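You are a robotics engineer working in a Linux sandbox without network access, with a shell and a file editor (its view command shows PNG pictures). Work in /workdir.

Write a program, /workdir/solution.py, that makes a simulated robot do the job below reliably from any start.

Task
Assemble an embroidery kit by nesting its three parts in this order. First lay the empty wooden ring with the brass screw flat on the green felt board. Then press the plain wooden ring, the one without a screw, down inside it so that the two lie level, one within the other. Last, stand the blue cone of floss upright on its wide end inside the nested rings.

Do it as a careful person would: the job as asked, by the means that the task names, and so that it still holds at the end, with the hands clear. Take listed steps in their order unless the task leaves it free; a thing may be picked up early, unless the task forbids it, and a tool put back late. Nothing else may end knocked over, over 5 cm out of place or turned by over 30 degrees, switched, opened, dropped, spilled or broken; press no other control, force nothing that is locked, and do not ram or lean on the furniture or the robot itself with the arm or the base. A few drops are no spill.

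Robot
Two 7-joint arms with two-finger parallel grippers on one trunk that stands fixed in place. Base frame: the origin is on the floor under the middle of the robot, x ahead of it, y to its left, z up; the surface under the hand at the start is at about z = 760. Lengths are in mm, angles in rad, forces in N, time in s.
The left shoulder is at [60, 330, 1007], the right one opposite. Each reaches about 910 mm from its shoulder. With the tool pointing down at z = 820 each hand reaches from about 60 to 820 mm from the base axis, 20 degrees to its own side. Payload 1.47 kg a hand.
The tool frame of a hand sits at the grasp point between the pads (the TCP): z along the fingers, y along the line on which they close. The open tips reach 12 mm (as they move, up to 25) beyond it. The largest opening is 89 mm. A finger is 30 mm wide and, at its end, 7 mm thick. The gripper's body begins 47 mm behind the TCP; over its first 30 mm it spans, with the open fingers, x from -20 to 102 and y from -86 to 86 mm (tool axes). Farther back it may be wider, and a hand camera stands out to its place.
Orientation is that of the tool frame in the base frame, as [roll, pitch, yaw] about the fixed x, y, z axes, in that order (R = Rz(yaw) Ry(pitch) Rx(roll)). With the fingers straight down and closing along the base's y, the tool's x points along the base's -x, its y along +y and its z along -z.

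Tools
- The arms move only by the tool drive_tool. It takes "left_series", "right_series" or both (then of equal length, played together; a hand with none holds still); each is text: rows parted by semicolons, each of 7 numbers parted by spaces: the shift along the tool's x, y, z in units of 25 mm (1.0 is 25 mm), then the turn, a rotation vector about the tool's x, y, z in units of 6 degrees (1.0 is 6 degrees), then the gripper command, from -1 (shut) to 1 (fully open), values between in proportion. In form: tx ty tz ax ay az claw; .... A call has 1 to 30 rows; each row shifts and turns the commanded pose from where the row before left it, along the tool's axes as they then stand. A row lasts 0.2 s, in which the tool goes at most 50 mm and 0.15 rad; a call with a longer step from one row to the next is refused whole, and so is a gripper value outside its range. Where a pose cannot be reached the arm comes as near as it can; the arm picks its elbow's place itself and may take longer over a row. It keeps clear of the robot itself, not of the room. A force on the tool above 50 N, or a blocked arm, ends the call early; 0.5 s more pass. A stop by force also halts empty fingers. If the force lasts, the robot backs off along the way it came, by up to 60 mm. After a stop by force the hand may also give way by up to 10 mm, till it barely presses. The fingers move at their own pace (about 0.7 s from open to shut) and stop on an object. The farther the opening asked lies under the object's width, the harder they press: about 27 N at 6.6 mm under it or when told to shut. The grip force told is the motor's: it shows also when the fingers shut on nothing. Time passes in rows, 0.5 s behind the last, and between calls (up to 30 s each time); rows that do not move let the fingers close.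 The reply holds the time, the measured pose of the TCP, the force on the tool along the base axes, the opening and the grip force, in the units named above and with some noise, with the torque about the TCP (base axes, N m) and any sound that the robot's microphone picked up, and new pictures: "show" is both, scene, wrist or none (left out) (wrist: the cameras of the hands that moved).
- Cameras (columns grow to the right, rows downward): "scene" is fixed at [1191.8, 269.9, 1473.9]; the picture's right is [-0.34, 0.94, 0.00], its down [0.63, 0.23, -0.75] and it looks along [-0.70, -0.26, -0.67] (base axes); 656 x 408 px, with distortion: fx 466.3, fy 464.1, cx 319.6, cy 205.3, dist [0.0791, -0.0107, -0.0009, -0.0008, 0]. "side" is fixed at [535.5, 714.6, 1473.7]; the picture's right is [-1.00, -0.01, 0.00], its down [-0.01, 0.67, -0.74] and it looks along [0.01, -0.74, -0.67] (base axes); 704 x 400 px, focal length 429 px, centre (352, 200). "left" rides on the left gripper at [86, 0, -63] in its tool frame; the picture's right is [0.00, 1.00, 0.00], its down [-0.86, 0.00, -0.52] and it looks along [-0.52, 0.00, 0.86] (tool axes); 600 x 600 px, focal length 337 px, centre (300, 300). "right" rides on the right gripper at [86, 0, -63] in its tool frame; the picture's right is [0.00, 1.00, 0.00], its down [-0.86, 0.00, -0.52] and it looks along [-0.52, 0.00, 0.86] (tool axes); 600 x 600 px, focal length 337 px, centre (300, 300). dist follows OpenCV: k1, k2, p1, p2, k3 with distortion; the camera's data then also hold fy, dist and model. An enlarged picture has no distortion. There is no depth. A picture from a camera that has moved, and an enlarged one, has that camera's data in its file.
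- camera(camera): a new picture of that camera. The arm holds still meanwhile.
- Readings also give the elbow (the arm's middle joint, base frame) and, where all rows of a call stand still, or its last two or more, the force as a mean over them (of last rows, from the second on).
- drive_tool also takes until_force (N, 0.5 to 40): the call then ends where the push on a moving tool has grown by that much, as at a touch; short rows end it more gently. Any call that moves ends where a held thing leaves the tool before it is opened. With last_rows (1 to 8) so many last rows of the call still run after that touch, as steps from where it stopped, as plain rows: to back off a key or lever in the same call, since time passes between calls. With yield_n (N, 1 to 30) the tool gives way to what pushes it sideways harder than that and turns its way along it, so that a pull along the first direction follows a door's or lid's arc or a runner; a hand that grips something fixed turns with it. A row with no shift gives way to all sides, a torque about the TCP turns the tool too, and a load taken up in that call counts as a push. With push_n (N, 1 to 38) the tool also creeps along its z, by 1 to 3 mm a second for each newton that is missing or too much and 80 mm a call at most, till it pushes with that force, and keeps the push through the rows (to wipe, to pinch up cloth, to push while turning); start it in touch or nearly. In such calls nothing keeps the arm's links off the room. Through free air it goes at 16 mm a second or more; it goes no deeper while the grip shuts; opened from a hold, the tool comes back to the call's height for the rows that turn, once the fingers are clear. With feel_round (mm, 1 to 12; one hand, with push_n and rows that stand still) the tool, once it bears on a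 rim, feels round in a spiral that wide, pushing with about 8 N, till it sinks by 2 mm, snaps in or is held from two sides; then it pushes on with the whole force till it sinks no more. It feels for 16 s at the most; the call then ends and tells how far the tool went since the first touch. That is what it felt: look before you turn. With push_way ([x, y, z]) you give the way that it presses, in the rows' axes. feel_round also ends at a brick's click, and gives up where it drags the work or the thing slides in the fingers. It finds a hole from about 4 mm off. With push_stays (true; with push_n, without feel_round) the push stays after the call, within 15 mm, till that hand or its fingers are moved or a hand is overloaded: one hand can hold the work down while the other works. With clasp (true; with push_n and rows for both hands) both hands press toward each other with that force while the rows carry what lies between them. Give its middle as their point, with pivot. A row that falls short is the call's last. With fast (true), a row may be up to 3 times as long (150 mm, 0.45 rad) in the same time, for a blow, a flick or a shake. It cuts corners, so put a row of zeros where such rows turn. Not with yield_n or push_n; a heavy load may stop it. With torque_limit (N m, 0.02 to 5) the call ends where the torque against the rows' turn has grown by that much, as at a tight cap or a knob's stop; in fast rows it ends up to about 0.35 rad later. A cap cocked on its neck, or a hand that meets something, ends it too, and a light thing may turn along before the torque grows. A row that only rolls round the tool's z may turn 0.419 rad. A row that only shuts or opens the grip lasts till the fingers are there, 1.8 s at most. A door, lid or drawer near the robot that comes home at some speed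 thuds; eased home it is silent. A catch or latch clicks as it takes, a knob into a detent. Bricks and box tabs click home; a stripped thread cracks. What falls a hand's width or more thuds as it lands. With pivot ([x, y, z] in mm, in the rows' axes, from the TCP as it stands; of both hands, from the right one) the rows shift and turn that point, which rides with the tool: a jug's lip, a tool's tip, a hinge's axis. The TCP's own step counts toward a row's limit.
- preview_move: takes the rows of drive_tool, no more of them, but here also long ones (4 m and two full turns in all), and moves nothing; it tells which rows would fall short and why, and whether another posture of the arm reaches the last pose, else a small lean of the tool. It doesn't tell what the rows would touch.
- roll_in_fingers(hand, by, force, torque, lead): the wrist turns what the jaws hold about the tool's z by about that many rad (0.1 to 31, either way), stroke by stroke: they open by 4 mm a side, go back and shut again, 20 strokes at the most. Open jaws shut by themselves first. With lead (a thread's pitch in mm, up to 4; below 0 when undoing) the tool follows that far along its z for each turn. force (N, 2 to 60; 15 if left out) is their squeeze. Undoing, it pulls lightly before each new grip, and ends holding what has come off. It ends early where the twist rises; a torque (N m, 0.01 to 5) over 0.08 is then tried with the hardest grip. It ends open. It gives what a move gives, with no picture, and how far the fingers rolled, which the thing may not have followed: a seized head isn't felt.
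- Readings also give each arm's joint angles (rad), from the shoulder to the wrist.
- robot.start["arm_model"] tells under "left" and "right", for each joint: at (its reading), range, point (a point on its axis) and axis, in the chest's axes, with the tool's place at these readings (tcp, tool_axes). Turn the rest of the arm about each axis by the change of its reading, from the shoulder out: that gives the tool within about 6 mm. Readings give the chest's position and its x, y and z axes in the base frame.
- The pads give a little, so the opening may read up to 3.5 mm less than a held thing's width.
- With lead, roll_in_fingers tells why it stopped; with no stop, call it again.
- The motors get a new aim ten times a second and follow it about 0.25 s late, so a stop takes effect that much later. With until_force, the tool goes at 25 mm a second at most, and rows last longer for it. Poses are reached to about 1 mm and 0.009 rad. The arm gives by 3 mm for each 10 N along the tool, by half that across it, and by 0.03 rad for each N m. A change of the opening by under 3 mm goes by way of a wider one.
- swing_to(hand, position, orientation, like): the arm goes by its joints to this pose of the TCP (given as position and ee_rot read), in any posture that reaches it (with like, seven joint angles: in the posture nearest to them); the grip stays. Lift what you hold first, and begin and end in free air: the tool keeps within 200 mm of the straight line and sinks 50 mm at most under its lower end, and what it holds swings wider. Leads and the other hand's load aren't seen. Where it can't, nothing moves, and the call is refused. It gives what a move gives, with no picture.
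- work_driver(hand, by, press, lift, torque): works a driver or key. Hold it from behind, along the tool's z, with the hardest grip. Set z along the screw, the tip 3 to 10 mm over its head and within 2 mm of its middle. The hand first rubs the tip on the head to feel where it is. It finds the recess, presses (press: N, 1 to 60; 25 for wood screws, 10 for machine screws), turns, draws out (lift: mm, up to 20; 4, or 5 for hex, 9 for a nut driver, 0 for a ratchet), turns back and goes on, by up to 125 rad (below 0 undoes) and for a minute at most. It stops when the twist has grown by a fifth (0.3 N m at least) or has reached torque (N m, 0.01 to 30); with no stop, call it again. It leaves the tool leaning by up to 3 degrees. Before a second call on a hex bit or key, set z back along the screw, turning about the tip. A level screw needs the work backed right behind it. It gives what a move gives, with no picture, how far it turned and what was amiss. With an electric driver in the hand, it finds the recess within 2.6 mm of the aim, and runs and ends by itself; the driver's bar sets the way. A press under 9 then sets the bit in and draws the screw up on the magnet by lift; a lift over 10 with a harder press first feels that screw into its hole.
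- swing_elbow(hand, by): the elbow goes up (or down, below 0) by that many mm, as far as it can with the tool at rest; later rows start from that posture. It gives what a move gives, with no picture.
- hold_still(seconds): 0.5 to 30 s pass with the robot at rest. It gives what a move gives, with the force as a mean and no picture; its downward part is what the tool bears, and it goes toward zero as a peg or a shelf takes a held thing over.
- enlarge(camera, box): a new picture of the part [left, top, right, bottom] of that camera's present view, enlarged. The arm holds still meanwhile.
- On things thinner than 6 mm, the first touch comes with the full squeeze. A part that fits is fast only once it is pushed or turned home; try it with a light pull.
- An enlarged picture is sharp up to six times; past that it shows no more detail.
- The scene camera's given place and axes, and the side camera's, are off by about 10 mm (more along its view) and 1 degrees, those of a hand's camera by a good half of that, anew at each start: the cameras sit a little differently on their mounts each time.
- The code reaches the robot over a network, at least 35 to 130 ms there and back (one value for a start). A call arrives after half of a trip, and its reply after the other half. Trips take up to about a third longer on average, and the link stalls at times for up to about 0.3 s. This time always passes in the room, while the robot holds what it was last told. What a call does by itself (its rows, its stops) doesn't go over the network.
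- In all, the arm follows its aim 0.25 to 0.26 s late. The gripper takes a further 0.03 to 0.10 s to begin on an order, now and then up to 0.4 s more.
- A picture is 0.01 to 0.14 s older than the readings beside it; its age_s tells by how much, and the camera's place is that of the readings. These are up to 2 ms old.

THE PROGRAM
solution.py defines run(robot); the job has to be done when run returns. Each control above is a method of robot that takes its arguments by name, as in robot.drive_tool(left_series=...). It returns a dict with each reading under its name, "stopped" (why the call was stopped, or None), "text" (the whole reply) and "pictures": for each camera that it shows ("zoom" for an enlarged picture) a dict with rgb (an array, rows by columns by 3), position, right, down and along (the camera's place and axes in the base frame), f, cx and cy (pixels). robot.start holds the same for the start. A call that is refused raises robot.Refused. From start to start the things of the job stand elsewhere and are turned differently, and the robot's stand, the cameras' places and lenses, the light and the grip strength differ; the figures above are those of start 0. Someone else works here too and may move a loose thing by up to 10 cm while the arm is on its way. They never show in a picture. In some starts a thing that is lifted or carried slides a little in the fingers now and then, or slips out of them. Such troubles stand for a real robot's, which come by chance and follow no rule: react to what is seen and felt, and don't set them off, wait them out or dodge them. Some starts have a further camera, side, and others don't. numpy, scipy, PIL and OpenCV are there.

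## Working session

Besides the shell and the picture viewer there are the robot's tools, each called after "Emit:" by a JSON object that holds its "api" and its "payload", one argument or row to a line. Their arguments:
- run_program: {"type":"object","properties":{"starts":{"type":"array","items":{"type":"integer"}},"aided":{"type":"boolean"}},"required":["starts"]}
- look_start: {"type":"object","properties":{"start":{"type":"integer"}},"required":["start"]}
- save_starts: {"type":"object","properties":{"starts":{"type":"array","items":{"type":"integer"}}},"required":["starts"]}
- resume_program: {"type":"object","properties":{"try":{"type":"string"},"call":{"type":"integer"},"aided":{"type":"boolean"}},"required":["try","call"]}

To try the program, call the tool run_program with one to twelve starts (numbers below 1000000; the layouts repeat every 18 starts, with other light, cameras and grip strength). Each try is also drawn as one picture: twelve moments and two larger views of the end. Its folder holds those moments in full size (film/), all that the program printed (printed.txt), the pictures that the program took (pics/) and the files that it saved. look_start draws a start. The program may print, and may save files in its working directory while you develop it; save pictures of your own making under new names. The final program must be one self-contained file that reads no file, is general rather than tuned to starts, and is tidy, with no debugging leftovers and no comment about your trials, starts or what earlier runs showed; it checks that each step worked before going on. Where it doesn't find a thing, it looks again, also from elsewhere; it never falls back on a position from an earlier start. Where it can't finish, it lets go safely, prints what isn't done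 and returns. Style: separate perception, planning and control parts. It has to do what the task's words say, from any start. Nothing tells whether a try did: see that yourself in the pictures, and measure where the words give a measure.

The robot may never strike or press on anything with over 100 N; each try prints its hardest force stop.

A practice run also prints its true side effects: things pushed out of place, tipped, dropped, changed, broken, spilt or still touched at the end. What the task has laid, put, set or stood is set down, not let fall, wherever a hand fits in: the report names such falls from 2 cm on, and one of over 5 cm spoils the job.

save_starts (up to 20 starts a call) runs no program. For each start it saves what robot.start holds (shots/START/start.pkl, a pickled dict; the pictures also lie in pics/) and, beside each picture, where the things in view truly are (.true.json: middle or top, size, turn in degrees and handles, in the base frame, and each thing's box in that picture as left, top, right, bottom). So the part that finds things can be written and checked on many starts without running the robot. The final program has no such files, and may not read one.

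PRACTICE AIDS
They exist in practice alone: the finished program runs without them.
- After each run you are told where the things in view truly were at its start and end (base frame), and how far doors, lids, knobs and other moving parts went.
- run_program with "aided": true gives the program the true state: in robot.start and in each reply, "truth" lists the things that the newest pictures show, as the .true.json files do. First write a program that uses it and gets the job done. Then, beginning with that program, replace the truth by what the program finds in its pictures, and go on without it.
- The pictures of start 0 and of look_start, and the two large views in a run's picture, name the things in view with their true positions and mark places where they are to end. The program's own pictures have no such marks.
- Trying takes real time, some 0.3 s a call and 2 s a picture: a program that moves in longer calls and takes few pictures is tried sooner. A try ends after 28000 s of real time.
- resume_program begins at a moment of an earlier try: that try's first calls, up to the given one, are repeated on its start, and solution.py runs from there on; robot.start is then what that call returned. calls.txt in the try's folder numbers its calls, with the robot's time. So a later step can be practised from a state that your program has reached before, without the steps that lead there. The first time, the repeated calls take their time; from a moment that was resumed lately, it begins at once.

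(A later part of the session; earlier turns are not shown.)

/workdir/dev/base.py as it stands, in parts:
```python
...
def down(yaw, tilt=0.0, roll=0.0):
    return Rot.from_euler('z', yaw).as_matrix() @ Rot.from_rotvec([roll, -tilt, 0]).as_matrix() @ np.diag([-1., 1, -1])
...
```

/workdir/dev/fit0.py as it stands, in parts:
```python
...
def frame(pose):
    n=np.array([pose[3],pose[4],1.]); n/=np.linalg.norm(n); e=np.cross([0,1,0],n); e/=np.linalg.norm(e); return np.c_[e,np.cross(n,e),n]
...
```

```bash
cd /workdir; cat > dev/p0_head.py <<'E'
"""Assemble an embroidery kit: screw ring on the board, plain ring in it, cone in both.

The file has four parts: perception (pictures to poses), planning (poses to tool paths),
control (tool paths to robot calls) and the job that ties them together.

Lengths are in mm and angles in rad, in the base frame. A pose is the vector
[x, y, z, lean_x, lean_y, yaw]: a lean about a level axis, followed by a turn about the
vertical. With no lean a ring or the board lies flat, the cone stands and a tool points down.
"""
import itertools
from dataclasses import dataclass, field

import cv2
import numpy as np
from scipy.ndimage import map_coordinates, uniform_filter1d
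from scipy.optimize import least_squares
from scipy.spatial.transform import Rotation

# ======================================================================================
# Geometry and the parts of the kit
# ======================================================================================

UP = np.array([0.0, 0.0, 1.0])
FINGERS_DOWN = np.diag([-1.0, 1.0, -1.0])
TABLE_GUESS = 760.0
FULL_OPENING = 89.0


class Setback(Exception):
    """A step did not go as planned; the job makes the hands safe and looks again."""


def make_pose(position, yaw=0.0, lean=(0.0, 0.0)):
    return np.array([*position, *lean, yaw], float)


def shifted(pose, shift):
    return pose + np.r_[shift, 0.0, 0.0, 0.0]


def at_height(pose, z):
    return shifted(pose, (z - pose[2]) * UP)


def heading(angle):
    """Level unit vector(s) at the given angle(s)."""
    return np.stack([np.cos(angle), np.sin(angle), np.zeros_like(angle)], axis=-1)


def bearing(vector):
    return np.arctan2(vector[1], vector[0])


def wrap(angle):
    return (angle + np.pi) % (2 * np.pi) - np.pi


def apart(a, b):
    """Level distance between two places."""
    return float(np.hypot(a[0] - b[0], a[1] - b[1]))


def rotation(vector):
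    return cv2.Rodrigues(np.asarray(vector, float))[0]


def axes_of(pose):
    return rotation(pose[5] * UP) @ rotation([pose[3], pose[4], 0.0])


def tool_axes(pose):
    return axes_of(pose) @ FINGERS_DOWN


def slant(pose):
    return float(np.hypot(pose[3], pose[4]))


def lean_towards(direction):
    """The lean that takes the vertical into the given direction."""
    angle = np.arctan2(np.hypot(direction[0], direction[1]), direction[2])
    return angle * heading(bearing(direction) + np.pi / 2)[:2]


def pose_from(position, axes, near_yaw=0.0):
    """The pose with these axes whose yaw lies within half a turn of near_yaw."""
    lean = np.r_[lean_towards(axes[:, 2]), 0.0]
    yaw = near_yaw + wrap(bearing((rotation(-lean) @ axes)[:, 0]) - near_yaw)
    return make_pose(position, yaw, (rotation(-yaw * UP) @ lean)[:2])


def tip_reach(opening):
    """How far the fingertips reach beyond the TCP at this opening."""
    return float(np.interp(opening, [0, 8, 24, 44, 66, 89], [24.4, 25.0, 25.2, 23.4, 19.5, 12.4]))


@dataclass(frozen=True)
class Ring:
    """A wooden ring. Its pose is that of its middle; its radius goes to the middle of the wall."""
    name: str
    radius: float
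    cue = "wood"
    half_wall = 2.0
    half_height = 5.0
    rounding = 1.0
    angles = np.linspace(0, 2 * np.pi, 144, endpoint=False)

    def circle(self, pose, angles=angles, extra=0.0):
        return pose[:3] + (self.radius + extra) * heading(angles) @ axes_of(pose).T

    def outline(self, pose, eye):
        """Points, tangents and outward directions of the outer, then the inner silhouette."""
        axes = axes_of(pose)
        radial = np.tile(heading(self.angles), (2, 1))
        side = np.repeat([1.0, -1.0], len(self.angles))
        sight = (eye - pose[:3]) @ axes - self.radius * radial
        normal = np.c_[sight[:, 2], -(sight * radial).sum(1)]
        normal *= (side / np.linalg.norm(normal, axis=1))[:, None]
        corner = np.array([self.half_wall, self.half_height]) - self.rounding
        edge = corner * np.sign(normal) + self.rounding * normal
        points = radial * (self.radius + edge[:, :1]) + edge[:, 1:] * UP
        outward = radial * normal[:, :1] + normal[:, 1:] * UP
        return pose[:3] + points @ axes.T, np.cross(UP, radial) @ axes.T, outward @ axes.T


class Board:
    """The felt board. Its pose is that of the middle of its underside."""
    name = "felt board"
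    cue = "felt"
    half_size = np.array([80.0, 100.0])
    thickness = 8.0

    def outline(self, pose, eye):
        """Points, tangents and outward directions of the silhouette."""
        axes = axes_of(pose)
        outward = np.repeat(heading(np.arange(4) * np.pi / 2), 40, axis=0)
        along = np.cross(UP, outward)
        spread = np.tile(np.linspace(-0.92, 0.92, 40), 4)[:, None]
        points = (outward + spread * along) * np.r_[self.half_size, 0.0]
        flank_hidden = (((eye - pose[:3]) @ axes - points) * outward).sum(1) < 0
        points[flank_hidden, 2] = self.thickness
        return pose[:3] + points @ axes.T, along @ axes.T, outward @ axes.T

    def margin(self, pose, points):
        """How far inside the board's edge the points lie."""
        local = ((points - pose[:3]) @ axes_of(pose))[..., :2]
        return (self.half_size - np.abs(local)).min(axis=-1)


class Cone:
    """The cone of floss. Its pose is that of the middle of its wide end."""
    name = "blue cone"
    radius = 24.0
    height = 96.0
    floss = ((4.0, 23.0), (82.0, 16.0))     # height and radius of the winding's two ends
    lying_lean = np.pi / 2 + 0.1

    def winding(self, pose):
        rim = heading(np.linspace(0, 2 * np.pi, 36, endpoint=False))
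        points = np.vstack([radius * rim + height * UP for height, radius in self.floss])
        return pose[:3] + points @ axes_of(pose).T

    def along(self, pose, height):
        """Point(s) of the axis at this height over the wide end."""
        return pose[:3] + np.multiply.outer(height, axes_of(pose)[:, 2])


OUTER = Ring("ring with the screw", 68.0)
INNER = Ring("plain ring", 62.5)
BOARD = Board()
CONE = Cone()


@dataclass
class World:
    """What this run's pictures have shown so far."""
    table: float = TABLE_GUESS
    poses: dict = field(default_factory=dict)
    screw: float = None                     # bearing of the screw from its ring's middle

    @property
    def felt(self):
        return self.table + BOARD.thickness

    def ground(self, points):
        """Height of the table or the board under the points."""
        if BOARD not in self.poses:
            return np.full(np.shape(points)[:-1], self.table)
        return np.where(BOARD.margin(self.poses[BOARD], points) > 0, self.felt, self.table)

    def surface(self, points, without):
        """Height of the ground or the rings' walls at the points, leaving one thing out."""
        height = self.ground(points)
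        for ring in (OUTER, INNER):
            if ring is not without and ring in self.poses:
                pose = self.poses[ring]
                off_wall = np.abs(np.linalg.norm((points - pose[:3])[..., :2], axis=-1) - ring.radius)
                height = np.where(off_wall < 4, np.maximum(height, pose[2] + ring.half_height), height)
        return height


E
cat > dev/p1_perception.py <<'E'
# ======================================================================================
# Perception
# ======================================================================================

MAP_CORNER = np.array([240.0, -780.0])      # the part of the table that is searched
MAP_SIZE = np.array([800.0, 1560.0])
MOUNT_SPREAD = np.array([7.0, 7.0, 9.0, 0.012, 0.012, 0.012])
FIXED = 1e-3                                # spread of a pose entry that a fit may not change


def ramp(value, low, high):
    return np.clip((value - low) / (high - low), 0, 1).astype(np.float32)


def map_points(cell, height):
    """The points of the table map, indexed by x, then y."""
    x, y = (MAP_CORNER[k] + np.arange(0, MAP_SIZE[k], cell) for k in (0, 1))
    return np.stack(np.broadcast_arrays(x[:, None], y[None, :], height), axis=-1)


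def correlate(image, kernel):
    return cv2.filter2D(image.astype(np.float32), -1, kernel.astype(np.float32),
                        borderType=cv2.BORDER_CONSTANT)


class Lens:
    """Where a picture was taken from. A mount is a shift and a turn in the camera's own axes."""

    def __init__(self, picture, mount=np.zeros(6)):
        self.picture = picture
        given = np.array([picture["right"], picture["down"], picture["along"]])
        self.eye = np.asarray(picture["position"], float) + mount[:3] @ given
        self.axes = rotation(mount[3:]) @ given
        self.focal = np.array([picture["f"], picture.get("fy", picture["f"])])
        self.centre = np.array([picture["cx"], picture["cy"]]) - 0.5
        self.dist = picture.get("dist")

    def project(self, points):
        local = (points - self.eye) @ self.axes.T
        flat = np.clip(local[..., :2] / np.maximum(local[..., 2:], 1.0), -20, 20)
        if self.dist is not None:
            k1, k2, p1, p2, k3 = self.dist
            x, y = flat[..., 0], flat[..., 1]
            r2 = np.minimum(x * x + y * y, 1.5)
            tangential = np.stack([2 * p1 * x * y + p2 * (r2 + 2 * x * x),
                                   2 * p2 * x * y + p1 * (r2 + 2 * y * y)], axis=-1)
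            flat = flat * (1 + r2 * (k1 + r2 * (k2 + r2 * k3)))[..., None] + tangential
        return flat * self.focal + self.centre

    def ray_at(self, pixel, height):
        """The point at this height that a pixel shows, leaving distortion aside."""
        ray = np.r_[(pixel - self.centre) / self.focal, 1.0] @ self.axes
        return self.eye + ray * (height - self.eye[2]) / min(ray[2], -1e-3)


def table_colour(picture):
    """The colour of the bare table in this camera, against which all colours are judged."""
    rgb = picture["rgb"]
    points = map_points(8.0, TABLE_GUESS)[22:60, 35:-35].reshape(-1, 3)
    pixels = np.round(Lens(picture).project(points)).astype(int)
    pixels = pixels[((pixels >= 0) & (pixels < rgb.shape[1::-1])).all(axis=1)]
    colours = rgb[pixels[:, 1], pixels[:, 0]] if len(pixels) > 200 else rgb.reshape(-1, 3)
    brightness = colours.sum(axis=1)
    return np.median(colours[brightness >= np.median(brightness)], axis=0)


class View(Lens):
    """A picture, with how wooden, felt-green and blue each pixel is, and which pixels are hidden."""

    def __init__(self, picture, white, mount=np.zeros(6)):
        super().__init__(picture, mount)
        self.colour = (picture["rgb"] / white).astype(np.float32)
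        logs = np.log(cv2.GaussianBlur(self.colour, (0, 0), 0.6) + 0.02)
        red, blue = logs[..., 0] - logs[..., 1], logs[..., 2] - logs[..., 1]
        lit = self.colour.max(axis=2)
        self.cues = {
            "wood": ramp(red, 0.09, 0.19) * ramp(-blue, 0.08, 0.20),
            "tinge": ramp(red - blue, 0.10, 0.35) * ramp(red, 0.0, 0.08),
            "felt": ramp(-red, 0.06, 0.14) * ramp(-blue, -0.25, -0.15),
            "blue": ramp(blue, 0.24, 0.36) * ramp(-red, 0.05, 0.15) * ramp(lit, 0.06, 0.12),
            "bare": ramp(-np.hypot(red, blue), -0.11, -0.07) * ramp(lit, 0.45, 0.6),
        }
        self.hidden = np.zeros(red.shape, np.uint8)
        self.hidden[[0, -1], :] = self.hidden[:, [0, -1]] = 1

    def sample(self, image, pixels):
        return map_coordinates(image, [pixels[..., 1], pixels[..., 0]], order=1,
                               mode="nearest", output=np.float32)

    def read(self, cue, points, hidden=None):
        """A cue at these points, and whether each of them is in sight."""
        pixels = self.project(points)
        seen = self.sample(self.hidden if hidden is None else hidden, pixels) == 0
        return self.sample(self.cues[cue], pixels) * seen, seen

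    def cover(self, mask, points):
        hull = cv2.convexHull(np.round(self.project(points)).astype(np.int32))
        cv2.fillConvexPoly(mask, hull, 1)

    def hide_fingers(self, tool, opening, slack):
        """Mark the pixels that the fingers and their links may cover."""
        inner, tip = opening / 2, tip_reach(opening)
        sections = [(tip + slack, inner - slack, inner + 7 + slack),
                    (tip - 45, inner - slack, inner + 17 + slack),
                    (-47, -slack if opening < 60 else 20, 88)]
        for sign, pair in itertools.product((1, -1), zip(sections, sections[1:])):
            corners = [(x, sign * y, z) for z, *span in pair for y in span
                       for x in (-16 - slack, 16 + slack)]
            self.cover(self.hidden, tool[:3] + np.array(corners) @ tool_axes(tool).T)
        self.hidden[-40:] = 1

    def hiding(self, ring, pose, slack=1.5):
        """The hidden pixels together with those that a ring covers."""
        mask = self.hidden.copy()
        angles = np.linspace(0, 2 * np.pi, 49)
        rise = (ring.half_height + slack) * axes_of(pose)[:, 2]
        rims = np.array([ring.circle(pose, angles, a * (ring.half_wall + slack)) + b * rise
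                         for a in (1, -1) for b in (1, -1)])
        for k in range(len(angles) - 1):
            self.cover(mask, rims[:, k:k + 2].reshape(-1, 3))
        return mask


@dataclass
class Edges:
    """Edges of a shape that were found in one picture."""
    index: np.ndarray
    pixels: np.ndarray
    normals: np.ndarray
    looked_for: int

    def misfit(self, lens, shape, pose):
        points = shape.outline(pose, lens.eye)[0][self.index]
        return ((lens.project(points) - self.pixels) * self.normals).sum(axis=1)


@dataclass
class Fit:
    pose: np.ndarray
    edges: Edges
    matched: int                            # outline points that lie on an edge

    @property
    def share(self):
        return self.matched / max(self.edges.looked_for, 1)


def trace(view, shape, pose, reach, hidden):
    """Look for the shape's edges within reach pixels of where this pose puts them."""
    points, tangents, outward = shape.outline(pose, view.eye)
    start = view.project(points)
    along = view.project(points + 0.1 * tangents) - start
    normals = along[:, ::-1] * [1, -1] / (np.linalg.norm(along, axis=1)[:, None] + 1e-9)
    normals *= np.sign(((view.project(points + 0.1 * outward) - start) * normals).sum(1))[:, None]

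    steps = np.arange(-reach - 3, reach + 3.01, 0.25)
    inside = uniform_filter1d(
        view.sample(view.cues[shape.cue], start[:, None] + steps[:, None] * normals[:, None]), 9, axis=1)
    drop = inside[:, 6:-18] - inside[:, 18:-6]
    rough = steps[12 + (drop * (1 - 0.3 * np.abs(steps[12:-12]) / reach)).argmax(axis=1)]

    # The edge lies where the colour is halfway between that of the shape and its background.
    window = start[:, None] + (rough[:, None] + np.arange(-2, 2.01, 0.25))[..., None] * normals[:, None]
    colours = np.stack([view.sample(view.colour[..., k], window) for k in range(3)], axis=-1)
    colours -= colours[:, -1:]
    mix = np.clip((colours * colours[:, :1]).sum(-1) / ((colours[:, :1] ** 2).sum(-1) + 1e-9), 0, 1)
    offsets = rough - 2 + 0.125 * (mix[:, 1:] + mix[:, :-1]).sum(axis=1)

    in_sight = view.sample(hidden, start) == 0
    found = in_sight & (drop.max(axis=1) > 0.5) & (view.sample(hidden, window).max(axis=1) == 0)
    pixels = start + offsets[:, None] * normals
    return Edges(np.flatnonzero(found), pixels[found], normals[found], int(in_sight.sum()))


def fit_edges(view, shape, guess, spread, reaches=(10, 6, 3), hidden=None):
    """Move a shape onto its edges; spread tells how far each pose entry may be off."""
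    hidden = view.hidden if hidden is None else hidden
    spread, change = np.asarray(spread, float), np.zeros(6)
    for reach in reaches:
        edges = trace(view, shape, guess + change * spread, reach, hidden)
        change = least_squares(
            lambda c: np.r_[edges.misfit(view, shape, guess + c * spread), c], change,
            loss="soft_l1" if reach > 8 else "cauchy", f_scale=max(0.6, reach / 6), max_nfev=25).x
    pose = guess + change * spread
    return Fit(pose, edges, int((np.abs(edges.misfit(view, shape, pose)) < 1.2).sum()))


def peaks(score, cell, height, least, count):
    """The best places of a map of scores, well apart from each other."""
    score, found = score.copy(), []
    while len(found) < count and score.max() > least:
        i, j = np.unravel_index(score.argmax(), score.shape)
        found.append((float(score[i, j]), np.r_[MAP_CORNER + cell * np.array([i, j]), height]))
        cv2.circle(score, (int(j), int(i)), int(12 / cell), 0, -1)
    return found


def spot_board(view, table):
    """Score and rough pose of the likeliest board in a picture, or None."""
    cell = 4.0
    felt, seen = view.read("felt", map_points(cell, table + BOARD.thickness))
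    evidence = 2 * felt - seen
    span = np.arange(-40, 41) * cell
    offsets = np.stack(np.broadcast_arrays(span[:, None], span[None, :], 0.0), axis=-1)
    found = []
    for yaw in np.arange(0, np.pi, np.pi / 30):
        margin = BOARD.margin(make_pose(np.zeros(3), yaw), offsets)
        body = (margin > 0) & (np.linalg.norm(offsets, axis=-1) > 45)
        border = (margin <= 0) & (margin > -16)
        score = correlate(evidence, body) + correlate(np.minimum(-evidence, 0.3), border)
        found += [(value, make_pose(place, yaw))
                  for value, place in peaks(score / body.sum(), cell, table, 0.25, 1)]
    return max(found, key=lambda item: item[0], default=None)


def fit_board(view, guess, calibrated=True, hidden=None):
    """The board's fit near a guess, or None."""
    spread = [15, 15, FIXED, FIXED, FIXED, 0.15] if calibrated else [15, 15, 12, 0.02, 0.02, 0.15]
    fit = fit_edges(view, BOARD, guess, spread, (20, 10, 5, 3), hidden)
    return fit if fit.matched >= 30 and fit.share > 0.45 else None


def find_board(view, table, calibrated=True, hidden=None):
    spot = spot_board(view, table)
    return spot and fit_board(view, spot[1], calibrated, hidden)


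def solve_mount(sightings, table, table_spread):
    """A hand camera's true mount from its views of the board.

    Returns the mount, the board's pose and the typical misfit of the worst view in pixels.
    """
    first = sightings[-1][1].pose

    def board_pose(values):
        return make_pose(values[6:9], values[9])

    def misfits(values):
        result = []
        for view, fit in sightings:
            pose = board_pose(values)
            pose[5] += np.pi * np.round((fit.pose[5] - pose[5]) / np.pi)
            result.append(fit.edges.misfit(Lens(view.picture, values[:6]), BOARD, pose))
        return result

    def residuals(values):
        return np.concatenate([*misfits(values), values[:6] / MOUNT_SPREAD])

    values = np.r_[np.zeros(6), first[:2], table, first[5]]
    scale = np.r_[MOUNT_SPREAD, 10, 10, table_spread, 0.02]
    for loss in ("soft_l1", "cauchy"):
        values = least_squares(
            residuals, values, loss=loss, f_scale=0.6, x_scale=scale,
            bounds=(np.r_[[-np.inf] * 8, table - table_spread, -np.inf],
                    np.r_[[np.inf] * 8, table + table_spread, np.inf])).x
    return values[:6], board_pose(values), max(np.median(np.abs(m)) for m in misfits(values))


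def spot_rings(view, ring, height, hidden=None, count=4):
    """Scores and rough places of empty rings of about this size at this height."""
    cell = 2.0
    wood, seen = view.read("tinge", map_points(cell, height), hidden)
    span = np.arange(-45, 46) * cell
    off_wall = np.abs(np.hypot(span[:, None], span[None, :]) - ring.radius)
    wall, beside = off_wall < 2, (off_wall > 11) & (off_wall < 16)
    score = (correlate(wood, wall) / np.maximum(correlate(seen, wall), 0.55 * wall.sum())
             - correlate(wood, beside) / np.maximum(correlate(seen, beside), 0.3 * beside.sum()))
    return peaks(score, cell, height, 0.25, count)


def find_ring(view, ring, world):
    """The pose of this ring where it rests in a calibrated view, or None.

    A ring of another size fits only at a height at which nothing could rest, which rules it out.
    """
    best = None
    for _, place in spot_rings(view, ring, world.table + 10):
        fit = fit_edges(view, ring, make_pose(place), [8, 8, 8, 0.05, 0.05, FIXED])
        if fit.matched < 80 or fit.share < 0.4:
            continue
        under = world.surface(ring.circle(fit.pose), without=ring).max()
        lowest = world.ground(fit.pose[:3]) - (BOARD.thickness / 2 if slant(fit.pose) > 0.03 else 0)
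        bottom = fit.pose[2] - ring.half_height
        if lowest - 4 < bottom < under + 4 and (best is None or fit.matched > best.matched):
            best = fit
    return best and best.pose


def find_screw(view, pose):
    """Bearing of the brass screw that sticks out of a ring, or None."""
    angles = np.radians(np.arange(0, 360, 2))
    outside = np.array([OUTER.circle(pose, angles, extra) for extra in (5.5, 7.0, 8.5)])
    pixels = view.project(outside)
    colour = np.stack([view.sample(view.colour[..., k], pixels) for k in range(3)], axis=-1) + 0.02
    brass = ramp(np.log(colour[..., 1] / colour[..., 2]), 0.15, 0.35)
    brass *= view.sample(view.hiding(OUTER, pose, slack=0.7), pixels) == 0
    profile = uniform_filter1d(brass.mean(axis=0), 9, mode="wrap")
    return float(angles[profile.argmax()]) if profile.max() > 0.12 else None


def fit_held_ring(view, ring, guess, grip_point, hidden):
    """The pose of a ring in the fingers, allowing for its having slid or swung there, or None."""
    spread = [2, 2, 4, 0.1, 0.1, FIXED]
    fit = fit_edges(view, ring, guess, spread, (8, 5, 3), hidden)
    if fit.share < 0.7:
        axes, trials = axes_of(guess), []
        swings = np.linspace(-0.5, 0.5, 21)
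        for about_x, about_y, sink in itertools.product(swings, swings, (-3.0, 0.0, 3.0)):
            swing = rotation([about_x, about_y, 0.0])
            middle = grip_point + swing @ (guess[:3] - grip_point) + sink * UP
            pose = make_pose(middle, 0.0, lean_towards(swing @ axes[:, 2]))
            wood, seen = view.read("wood", ring.circle(pose), hidden)
            trials.append((wood.sum() / max(seen.sum(), 50), pose))
        again = fit_edges(view, ring, max(trials, key=lambda trial: trial[0])[1], spread,
                          (16, 10, 5, 3), hidden)
        fit = max(fit, again, key=lambda option: option.share)
    return fit.pose if fit.matched >= 45 and fit.share > 0.5 else None


class BlueBlob:
    """A blue patch, described by how far it extends in each direction of the picture."""
    directions = heading(np.linspace(0, 2 * np.pi, 36, endpoint=False))[:, :2]

    def __init__(self, view, pixels):
        self.view, self.middle = view, pixels.mean(axis=0)
        hull = cv2.convexHull(pixels.astype(np.int32))[:, 0].astype(float)
        extents = hull @ self.directions.T
        self.extents = extents.max(axis=0) + 0.5
        self.size = np.sqrt(len(pixels))
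        self.free = view.sample(view.hidden, hull[extents.argmax(axis=0)] + 2 * self.directions) == 0

    def misfit(self, pose):
        """Misfit of the cone at this pose, in hundredths of the patch's size."""
        extents = (self.view.project(CONE.winding(pose)) @ self.directions.T).max(axis=0)
        excess = extents - self.extents
        return np.where(self.free, excess, np.minimum(excess, 0)) * 100 / self.size

    def fit(self, guess, spread):
        """The typical misfit and the pose of the cone that explains the patch best."""
        spread = np.asarray(spread, float)
        result = least_squares(lambda c: np.r_[self.misfit(guess + c * spread), 2 * c], np.zeros(6),
                               loss="soft_l1", f_scale=2.0, max_nfev=40)
        return float(np.sqrt(2 * result.cost / len(self.directions))), guess + result.x * spread


def blue_blobs(view, count=4):
    mask = cv2.morphologyEx((view.cues["blue"] > 0.5).astype(np.uint8), cv2.MORPH_OPEN, np.ones((2, 2)))
    total, labels, stats, _ = cv2.connectedComponentsWithStats(
        cv2.morphologyEx(mask, cv2.MORPH_CLOSE, np.ones((3, 3))))
    largest = sorted(range(1, total), key=lambda k: -stats[k, cv2.CC_STAT_AREA])[:count]
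    return [BlueBlob(view, np.argwhere(labels == k)[:, ::-1])
            for k in largest if stats[k, cv2.CC_STAT_AREA] > 80]


def find_cone(view, world, tolerance=4.0):
    """Misfit and pose of the cone, standing or lying, or None."""
    found = []
    for blob in blue_blobs(view):
        middle = view.ray_at(blob.middle, world.table + 40)
        if blob.free.mean() < 0.5 or np.any(np.abs(middle[:2] - MAP_CORNER - MAP_SIZE / 2) > MAP_SIZE / 2):
            continue
        ground = float(world.ground(middle))
        found.append(blob.fit(at_height(make_pose(middle), ground), [80, 80, 2, 0.03, 0.03, FIXED]))
        if found[-1][0] > tolerance / 2:
            middle = view.ray_at(blob.middle, ground + CONE.radius)
            for yaw in np.arange(6) * np.pi / 3:
                lying = make_pose(middle - 40 * heading(yaw), yaw, (0.0, CONE.lying_lean))
                found.append(blob.fit(lying, [80, 80, 4, FIXED, 0.08, 2.0]))
    best = min(found, key=lambda item: item[0], default=None)
    return best if best and best[0] < tolerance else None


def fit_held_cone(view, guess):
    """The pose of the cone in the fingers, or None."""
    fits = [blob.fit(guess, [25, 25, 25, 0.4, 0.4, FIXED]) for blob in blue_blobs(view, count=1)]
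    return fits[0][1] if fits and fits[0][0] < 4 else None


def spot(thing, views, world):
    """Rough poses of a thing from distant or uncalibrated views, the likeliest first."""
    votes = []
    for view in views:
        if thing is BOARD:
            votes += filter(None, [spot_board(view, world.table)])
        elif thing is CONE:
            found = find_cone(view, world, tolerance=9.0)
            votes += [(1 / (1 + found[0]), found[1])] if found else []
        else:
            votes += [(score ** 2, make_pose(place))
                      for score, place in spot_rings(view, thing, world.table + 7)]
    places = []
    while votes:
        backing = [sum(score for score, other in votes if apart(pose, other) < 45) + own
                   for own, pose in votes]
        places.append(votes[int(np.argmax(backing))][1])
        votes = [vote for vote in votes if apart(vote[1], places[-1]) >= 45]
    return places


def free_places(view, table, radius):
    """Places with bare table all round them in this view."""
    cell = 8.0
    points = map_points(cell, table)
    bare = (view.read("bare", points)[0] > 0.5).astype(np.uint8)
    return points[cv2.distanceTransform(bare, cv2.DIST_L2, 5) * cell > radius]


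E
cat dev/p0_head.py dev/p1_perception.py > dev/perc.py
cat > dev/t_spot.py <<'E'
import sys,pickle,json,time; sys.path.insert(0,'dev')
from perc import *
np.set_printoptions(precision=1,suppress=True,linewidth=200)
names={BOARD:'felt bead board',OUTER:'outer ring',INNER:'inner hoop ring',CONE:'floss cone'}
for i in range(36):
    s=pickle.load(open(f'shots/{i}/start.pkl','rb'))
    T={t['name']:t for t in reversed(json.load(open(f'shots/{i}/pics/000_scene.true.json'))['things'])}
    views={}
    for c,p in s['pictures'].items():
        v=views[c]=View(p,table_colour(p))
        if c in('left','right'): v.hide_fingers(make_pose(s[c+'_position']),89,10)
    out=[];t0=time.time()
    for th,n in names.items():
        c=T[n].get('top',T[n].get('centre'))
        for sel in (('scene','left','right'),('scene',)):
            r=spot(th,[views[k] for k in sel],World())
            out.append('/'.join('%d'%apart(x,c) for x in r[:2]) or '-')
        out.append('|')
    print(i,*out,round(time.time()-t0,1))
E
python3 dev/t_spot.py
```

```text
0 9 9 | 8/599 8/579 | 3/599 13/609 | 12 15 | 10.8
1 4 5 | 17/712 17/692 | 10/680 10/680 | 8 8 | 10.0
2 31 31 | 5/624 42/594 | 24/616 24/1070 | 15/56 56 | 9.9
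3 5 29 | 9/561 34/558 | 2/554 23/554 | 33 33 | 9.0
4 4/62 62 | 6/622 47/483 | 10/655 655/78 | 44 44 | 9.5
5 10 10 | 8/563 9/543 | 5/571 13/563 | 5 3 | 9.5
6 13 13 | 9/706 9/687 | 15/683 15/698 | 22 13 | 9.1
7 5 5 | 2/520 2/520 | 4/224 14/313 | 17 2 | 8.6
8 36 36 | 5/48 48/587 | 12/620 36/629 | 4 45 | 6.7
9 1 9 | 6/632 12/620 | 6/614 2/636 | 7 11 | 7.0
10 1 5 | 4/669 2/667 | 3/675 6/667 | 10 19 | 6.5
11 16/877 16 | 8/724 11/662 | 17/731 17/743 | 21 0 | 7.0
12 8 8 | 7/755 9/755 | 739/9 9/752 | 14/39 39 | 7.1
13 9 9 | 14/519 14/519 | 8/510 8/539 | 14 22 | 6.3
14 0 40 | 3/568 50/527 | 6/506 21/506 | 42/36 36 | 6.5
15 5 26 | 1/537 21/559 | 7/540 24/522 | 39 8 | 6.6
16 15 15 | 9/599 22/612 | 7/578 8/578 | 28 16 | 6.4
17 13 13 | 4/637 14/572 | 5/623 16/623 | 5 12 | 6.4
18 33 33 | 38/581 38/573 | 13/612 31/612 | 32 32 | 6.6
19 8 17 | 4/675 39/762 | 6/658 13/658 | 6 22 | 7.2
20 7/839 5 | 5/632 8/585 | 7/612 5/612 | 6 8 | 9.1
21 13 13 | 15/563 15/563 | 5/560 13/547 | 10 10 | 7.9
22 4 4 | 14/612 14/603 | 8/607 8/606 | 13 32 | 7.5
23 12 12 | 13/577 13/577 | 27/328 27/316 | 14 14 | 8.6
24 3 30 | 6/694 17/548 | 703/49 703/49 | 13 16 | 7.0
25 37 37 | 7/512 42/512 | 38/501 38/524 | 23/39 39 | 6.3
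26 17 17 | 15/628 15/619 | 2/616 16/646 | 8 30 | 6.3
27 4 4 | 5/634 2/557 | 8/612 8/624 | 20 8 | 6.2
28 4 13 | 4/665 14/515 | 8/663 10/673 | 22 22 | 6.2
29 21/859 21 | 4/734 10/746 | 3/733 29/731 | 13 13 | 8.5
30 8 8 | 5/560 5/754 | 741/13 13/741 | 5 4 | 8.3
31 11 11 | 8/524 8/530 | 12/526 12/510 | 16 4 | 7.8
32 12 12 | 6/564 14/684 | 4/556 13/1072 | 18 19 | 7.0
33 34 34 | 31/383 31/605 | 37/530 37/543 | 41 36 | 7.1
34 10 10 | 4/609 8/611 | 5/600 16/596 | 7 7 | 7.9
35 17 17 | 12/605 12/628 | 25/641 25/640 | 21/24 24 | 8.1
```

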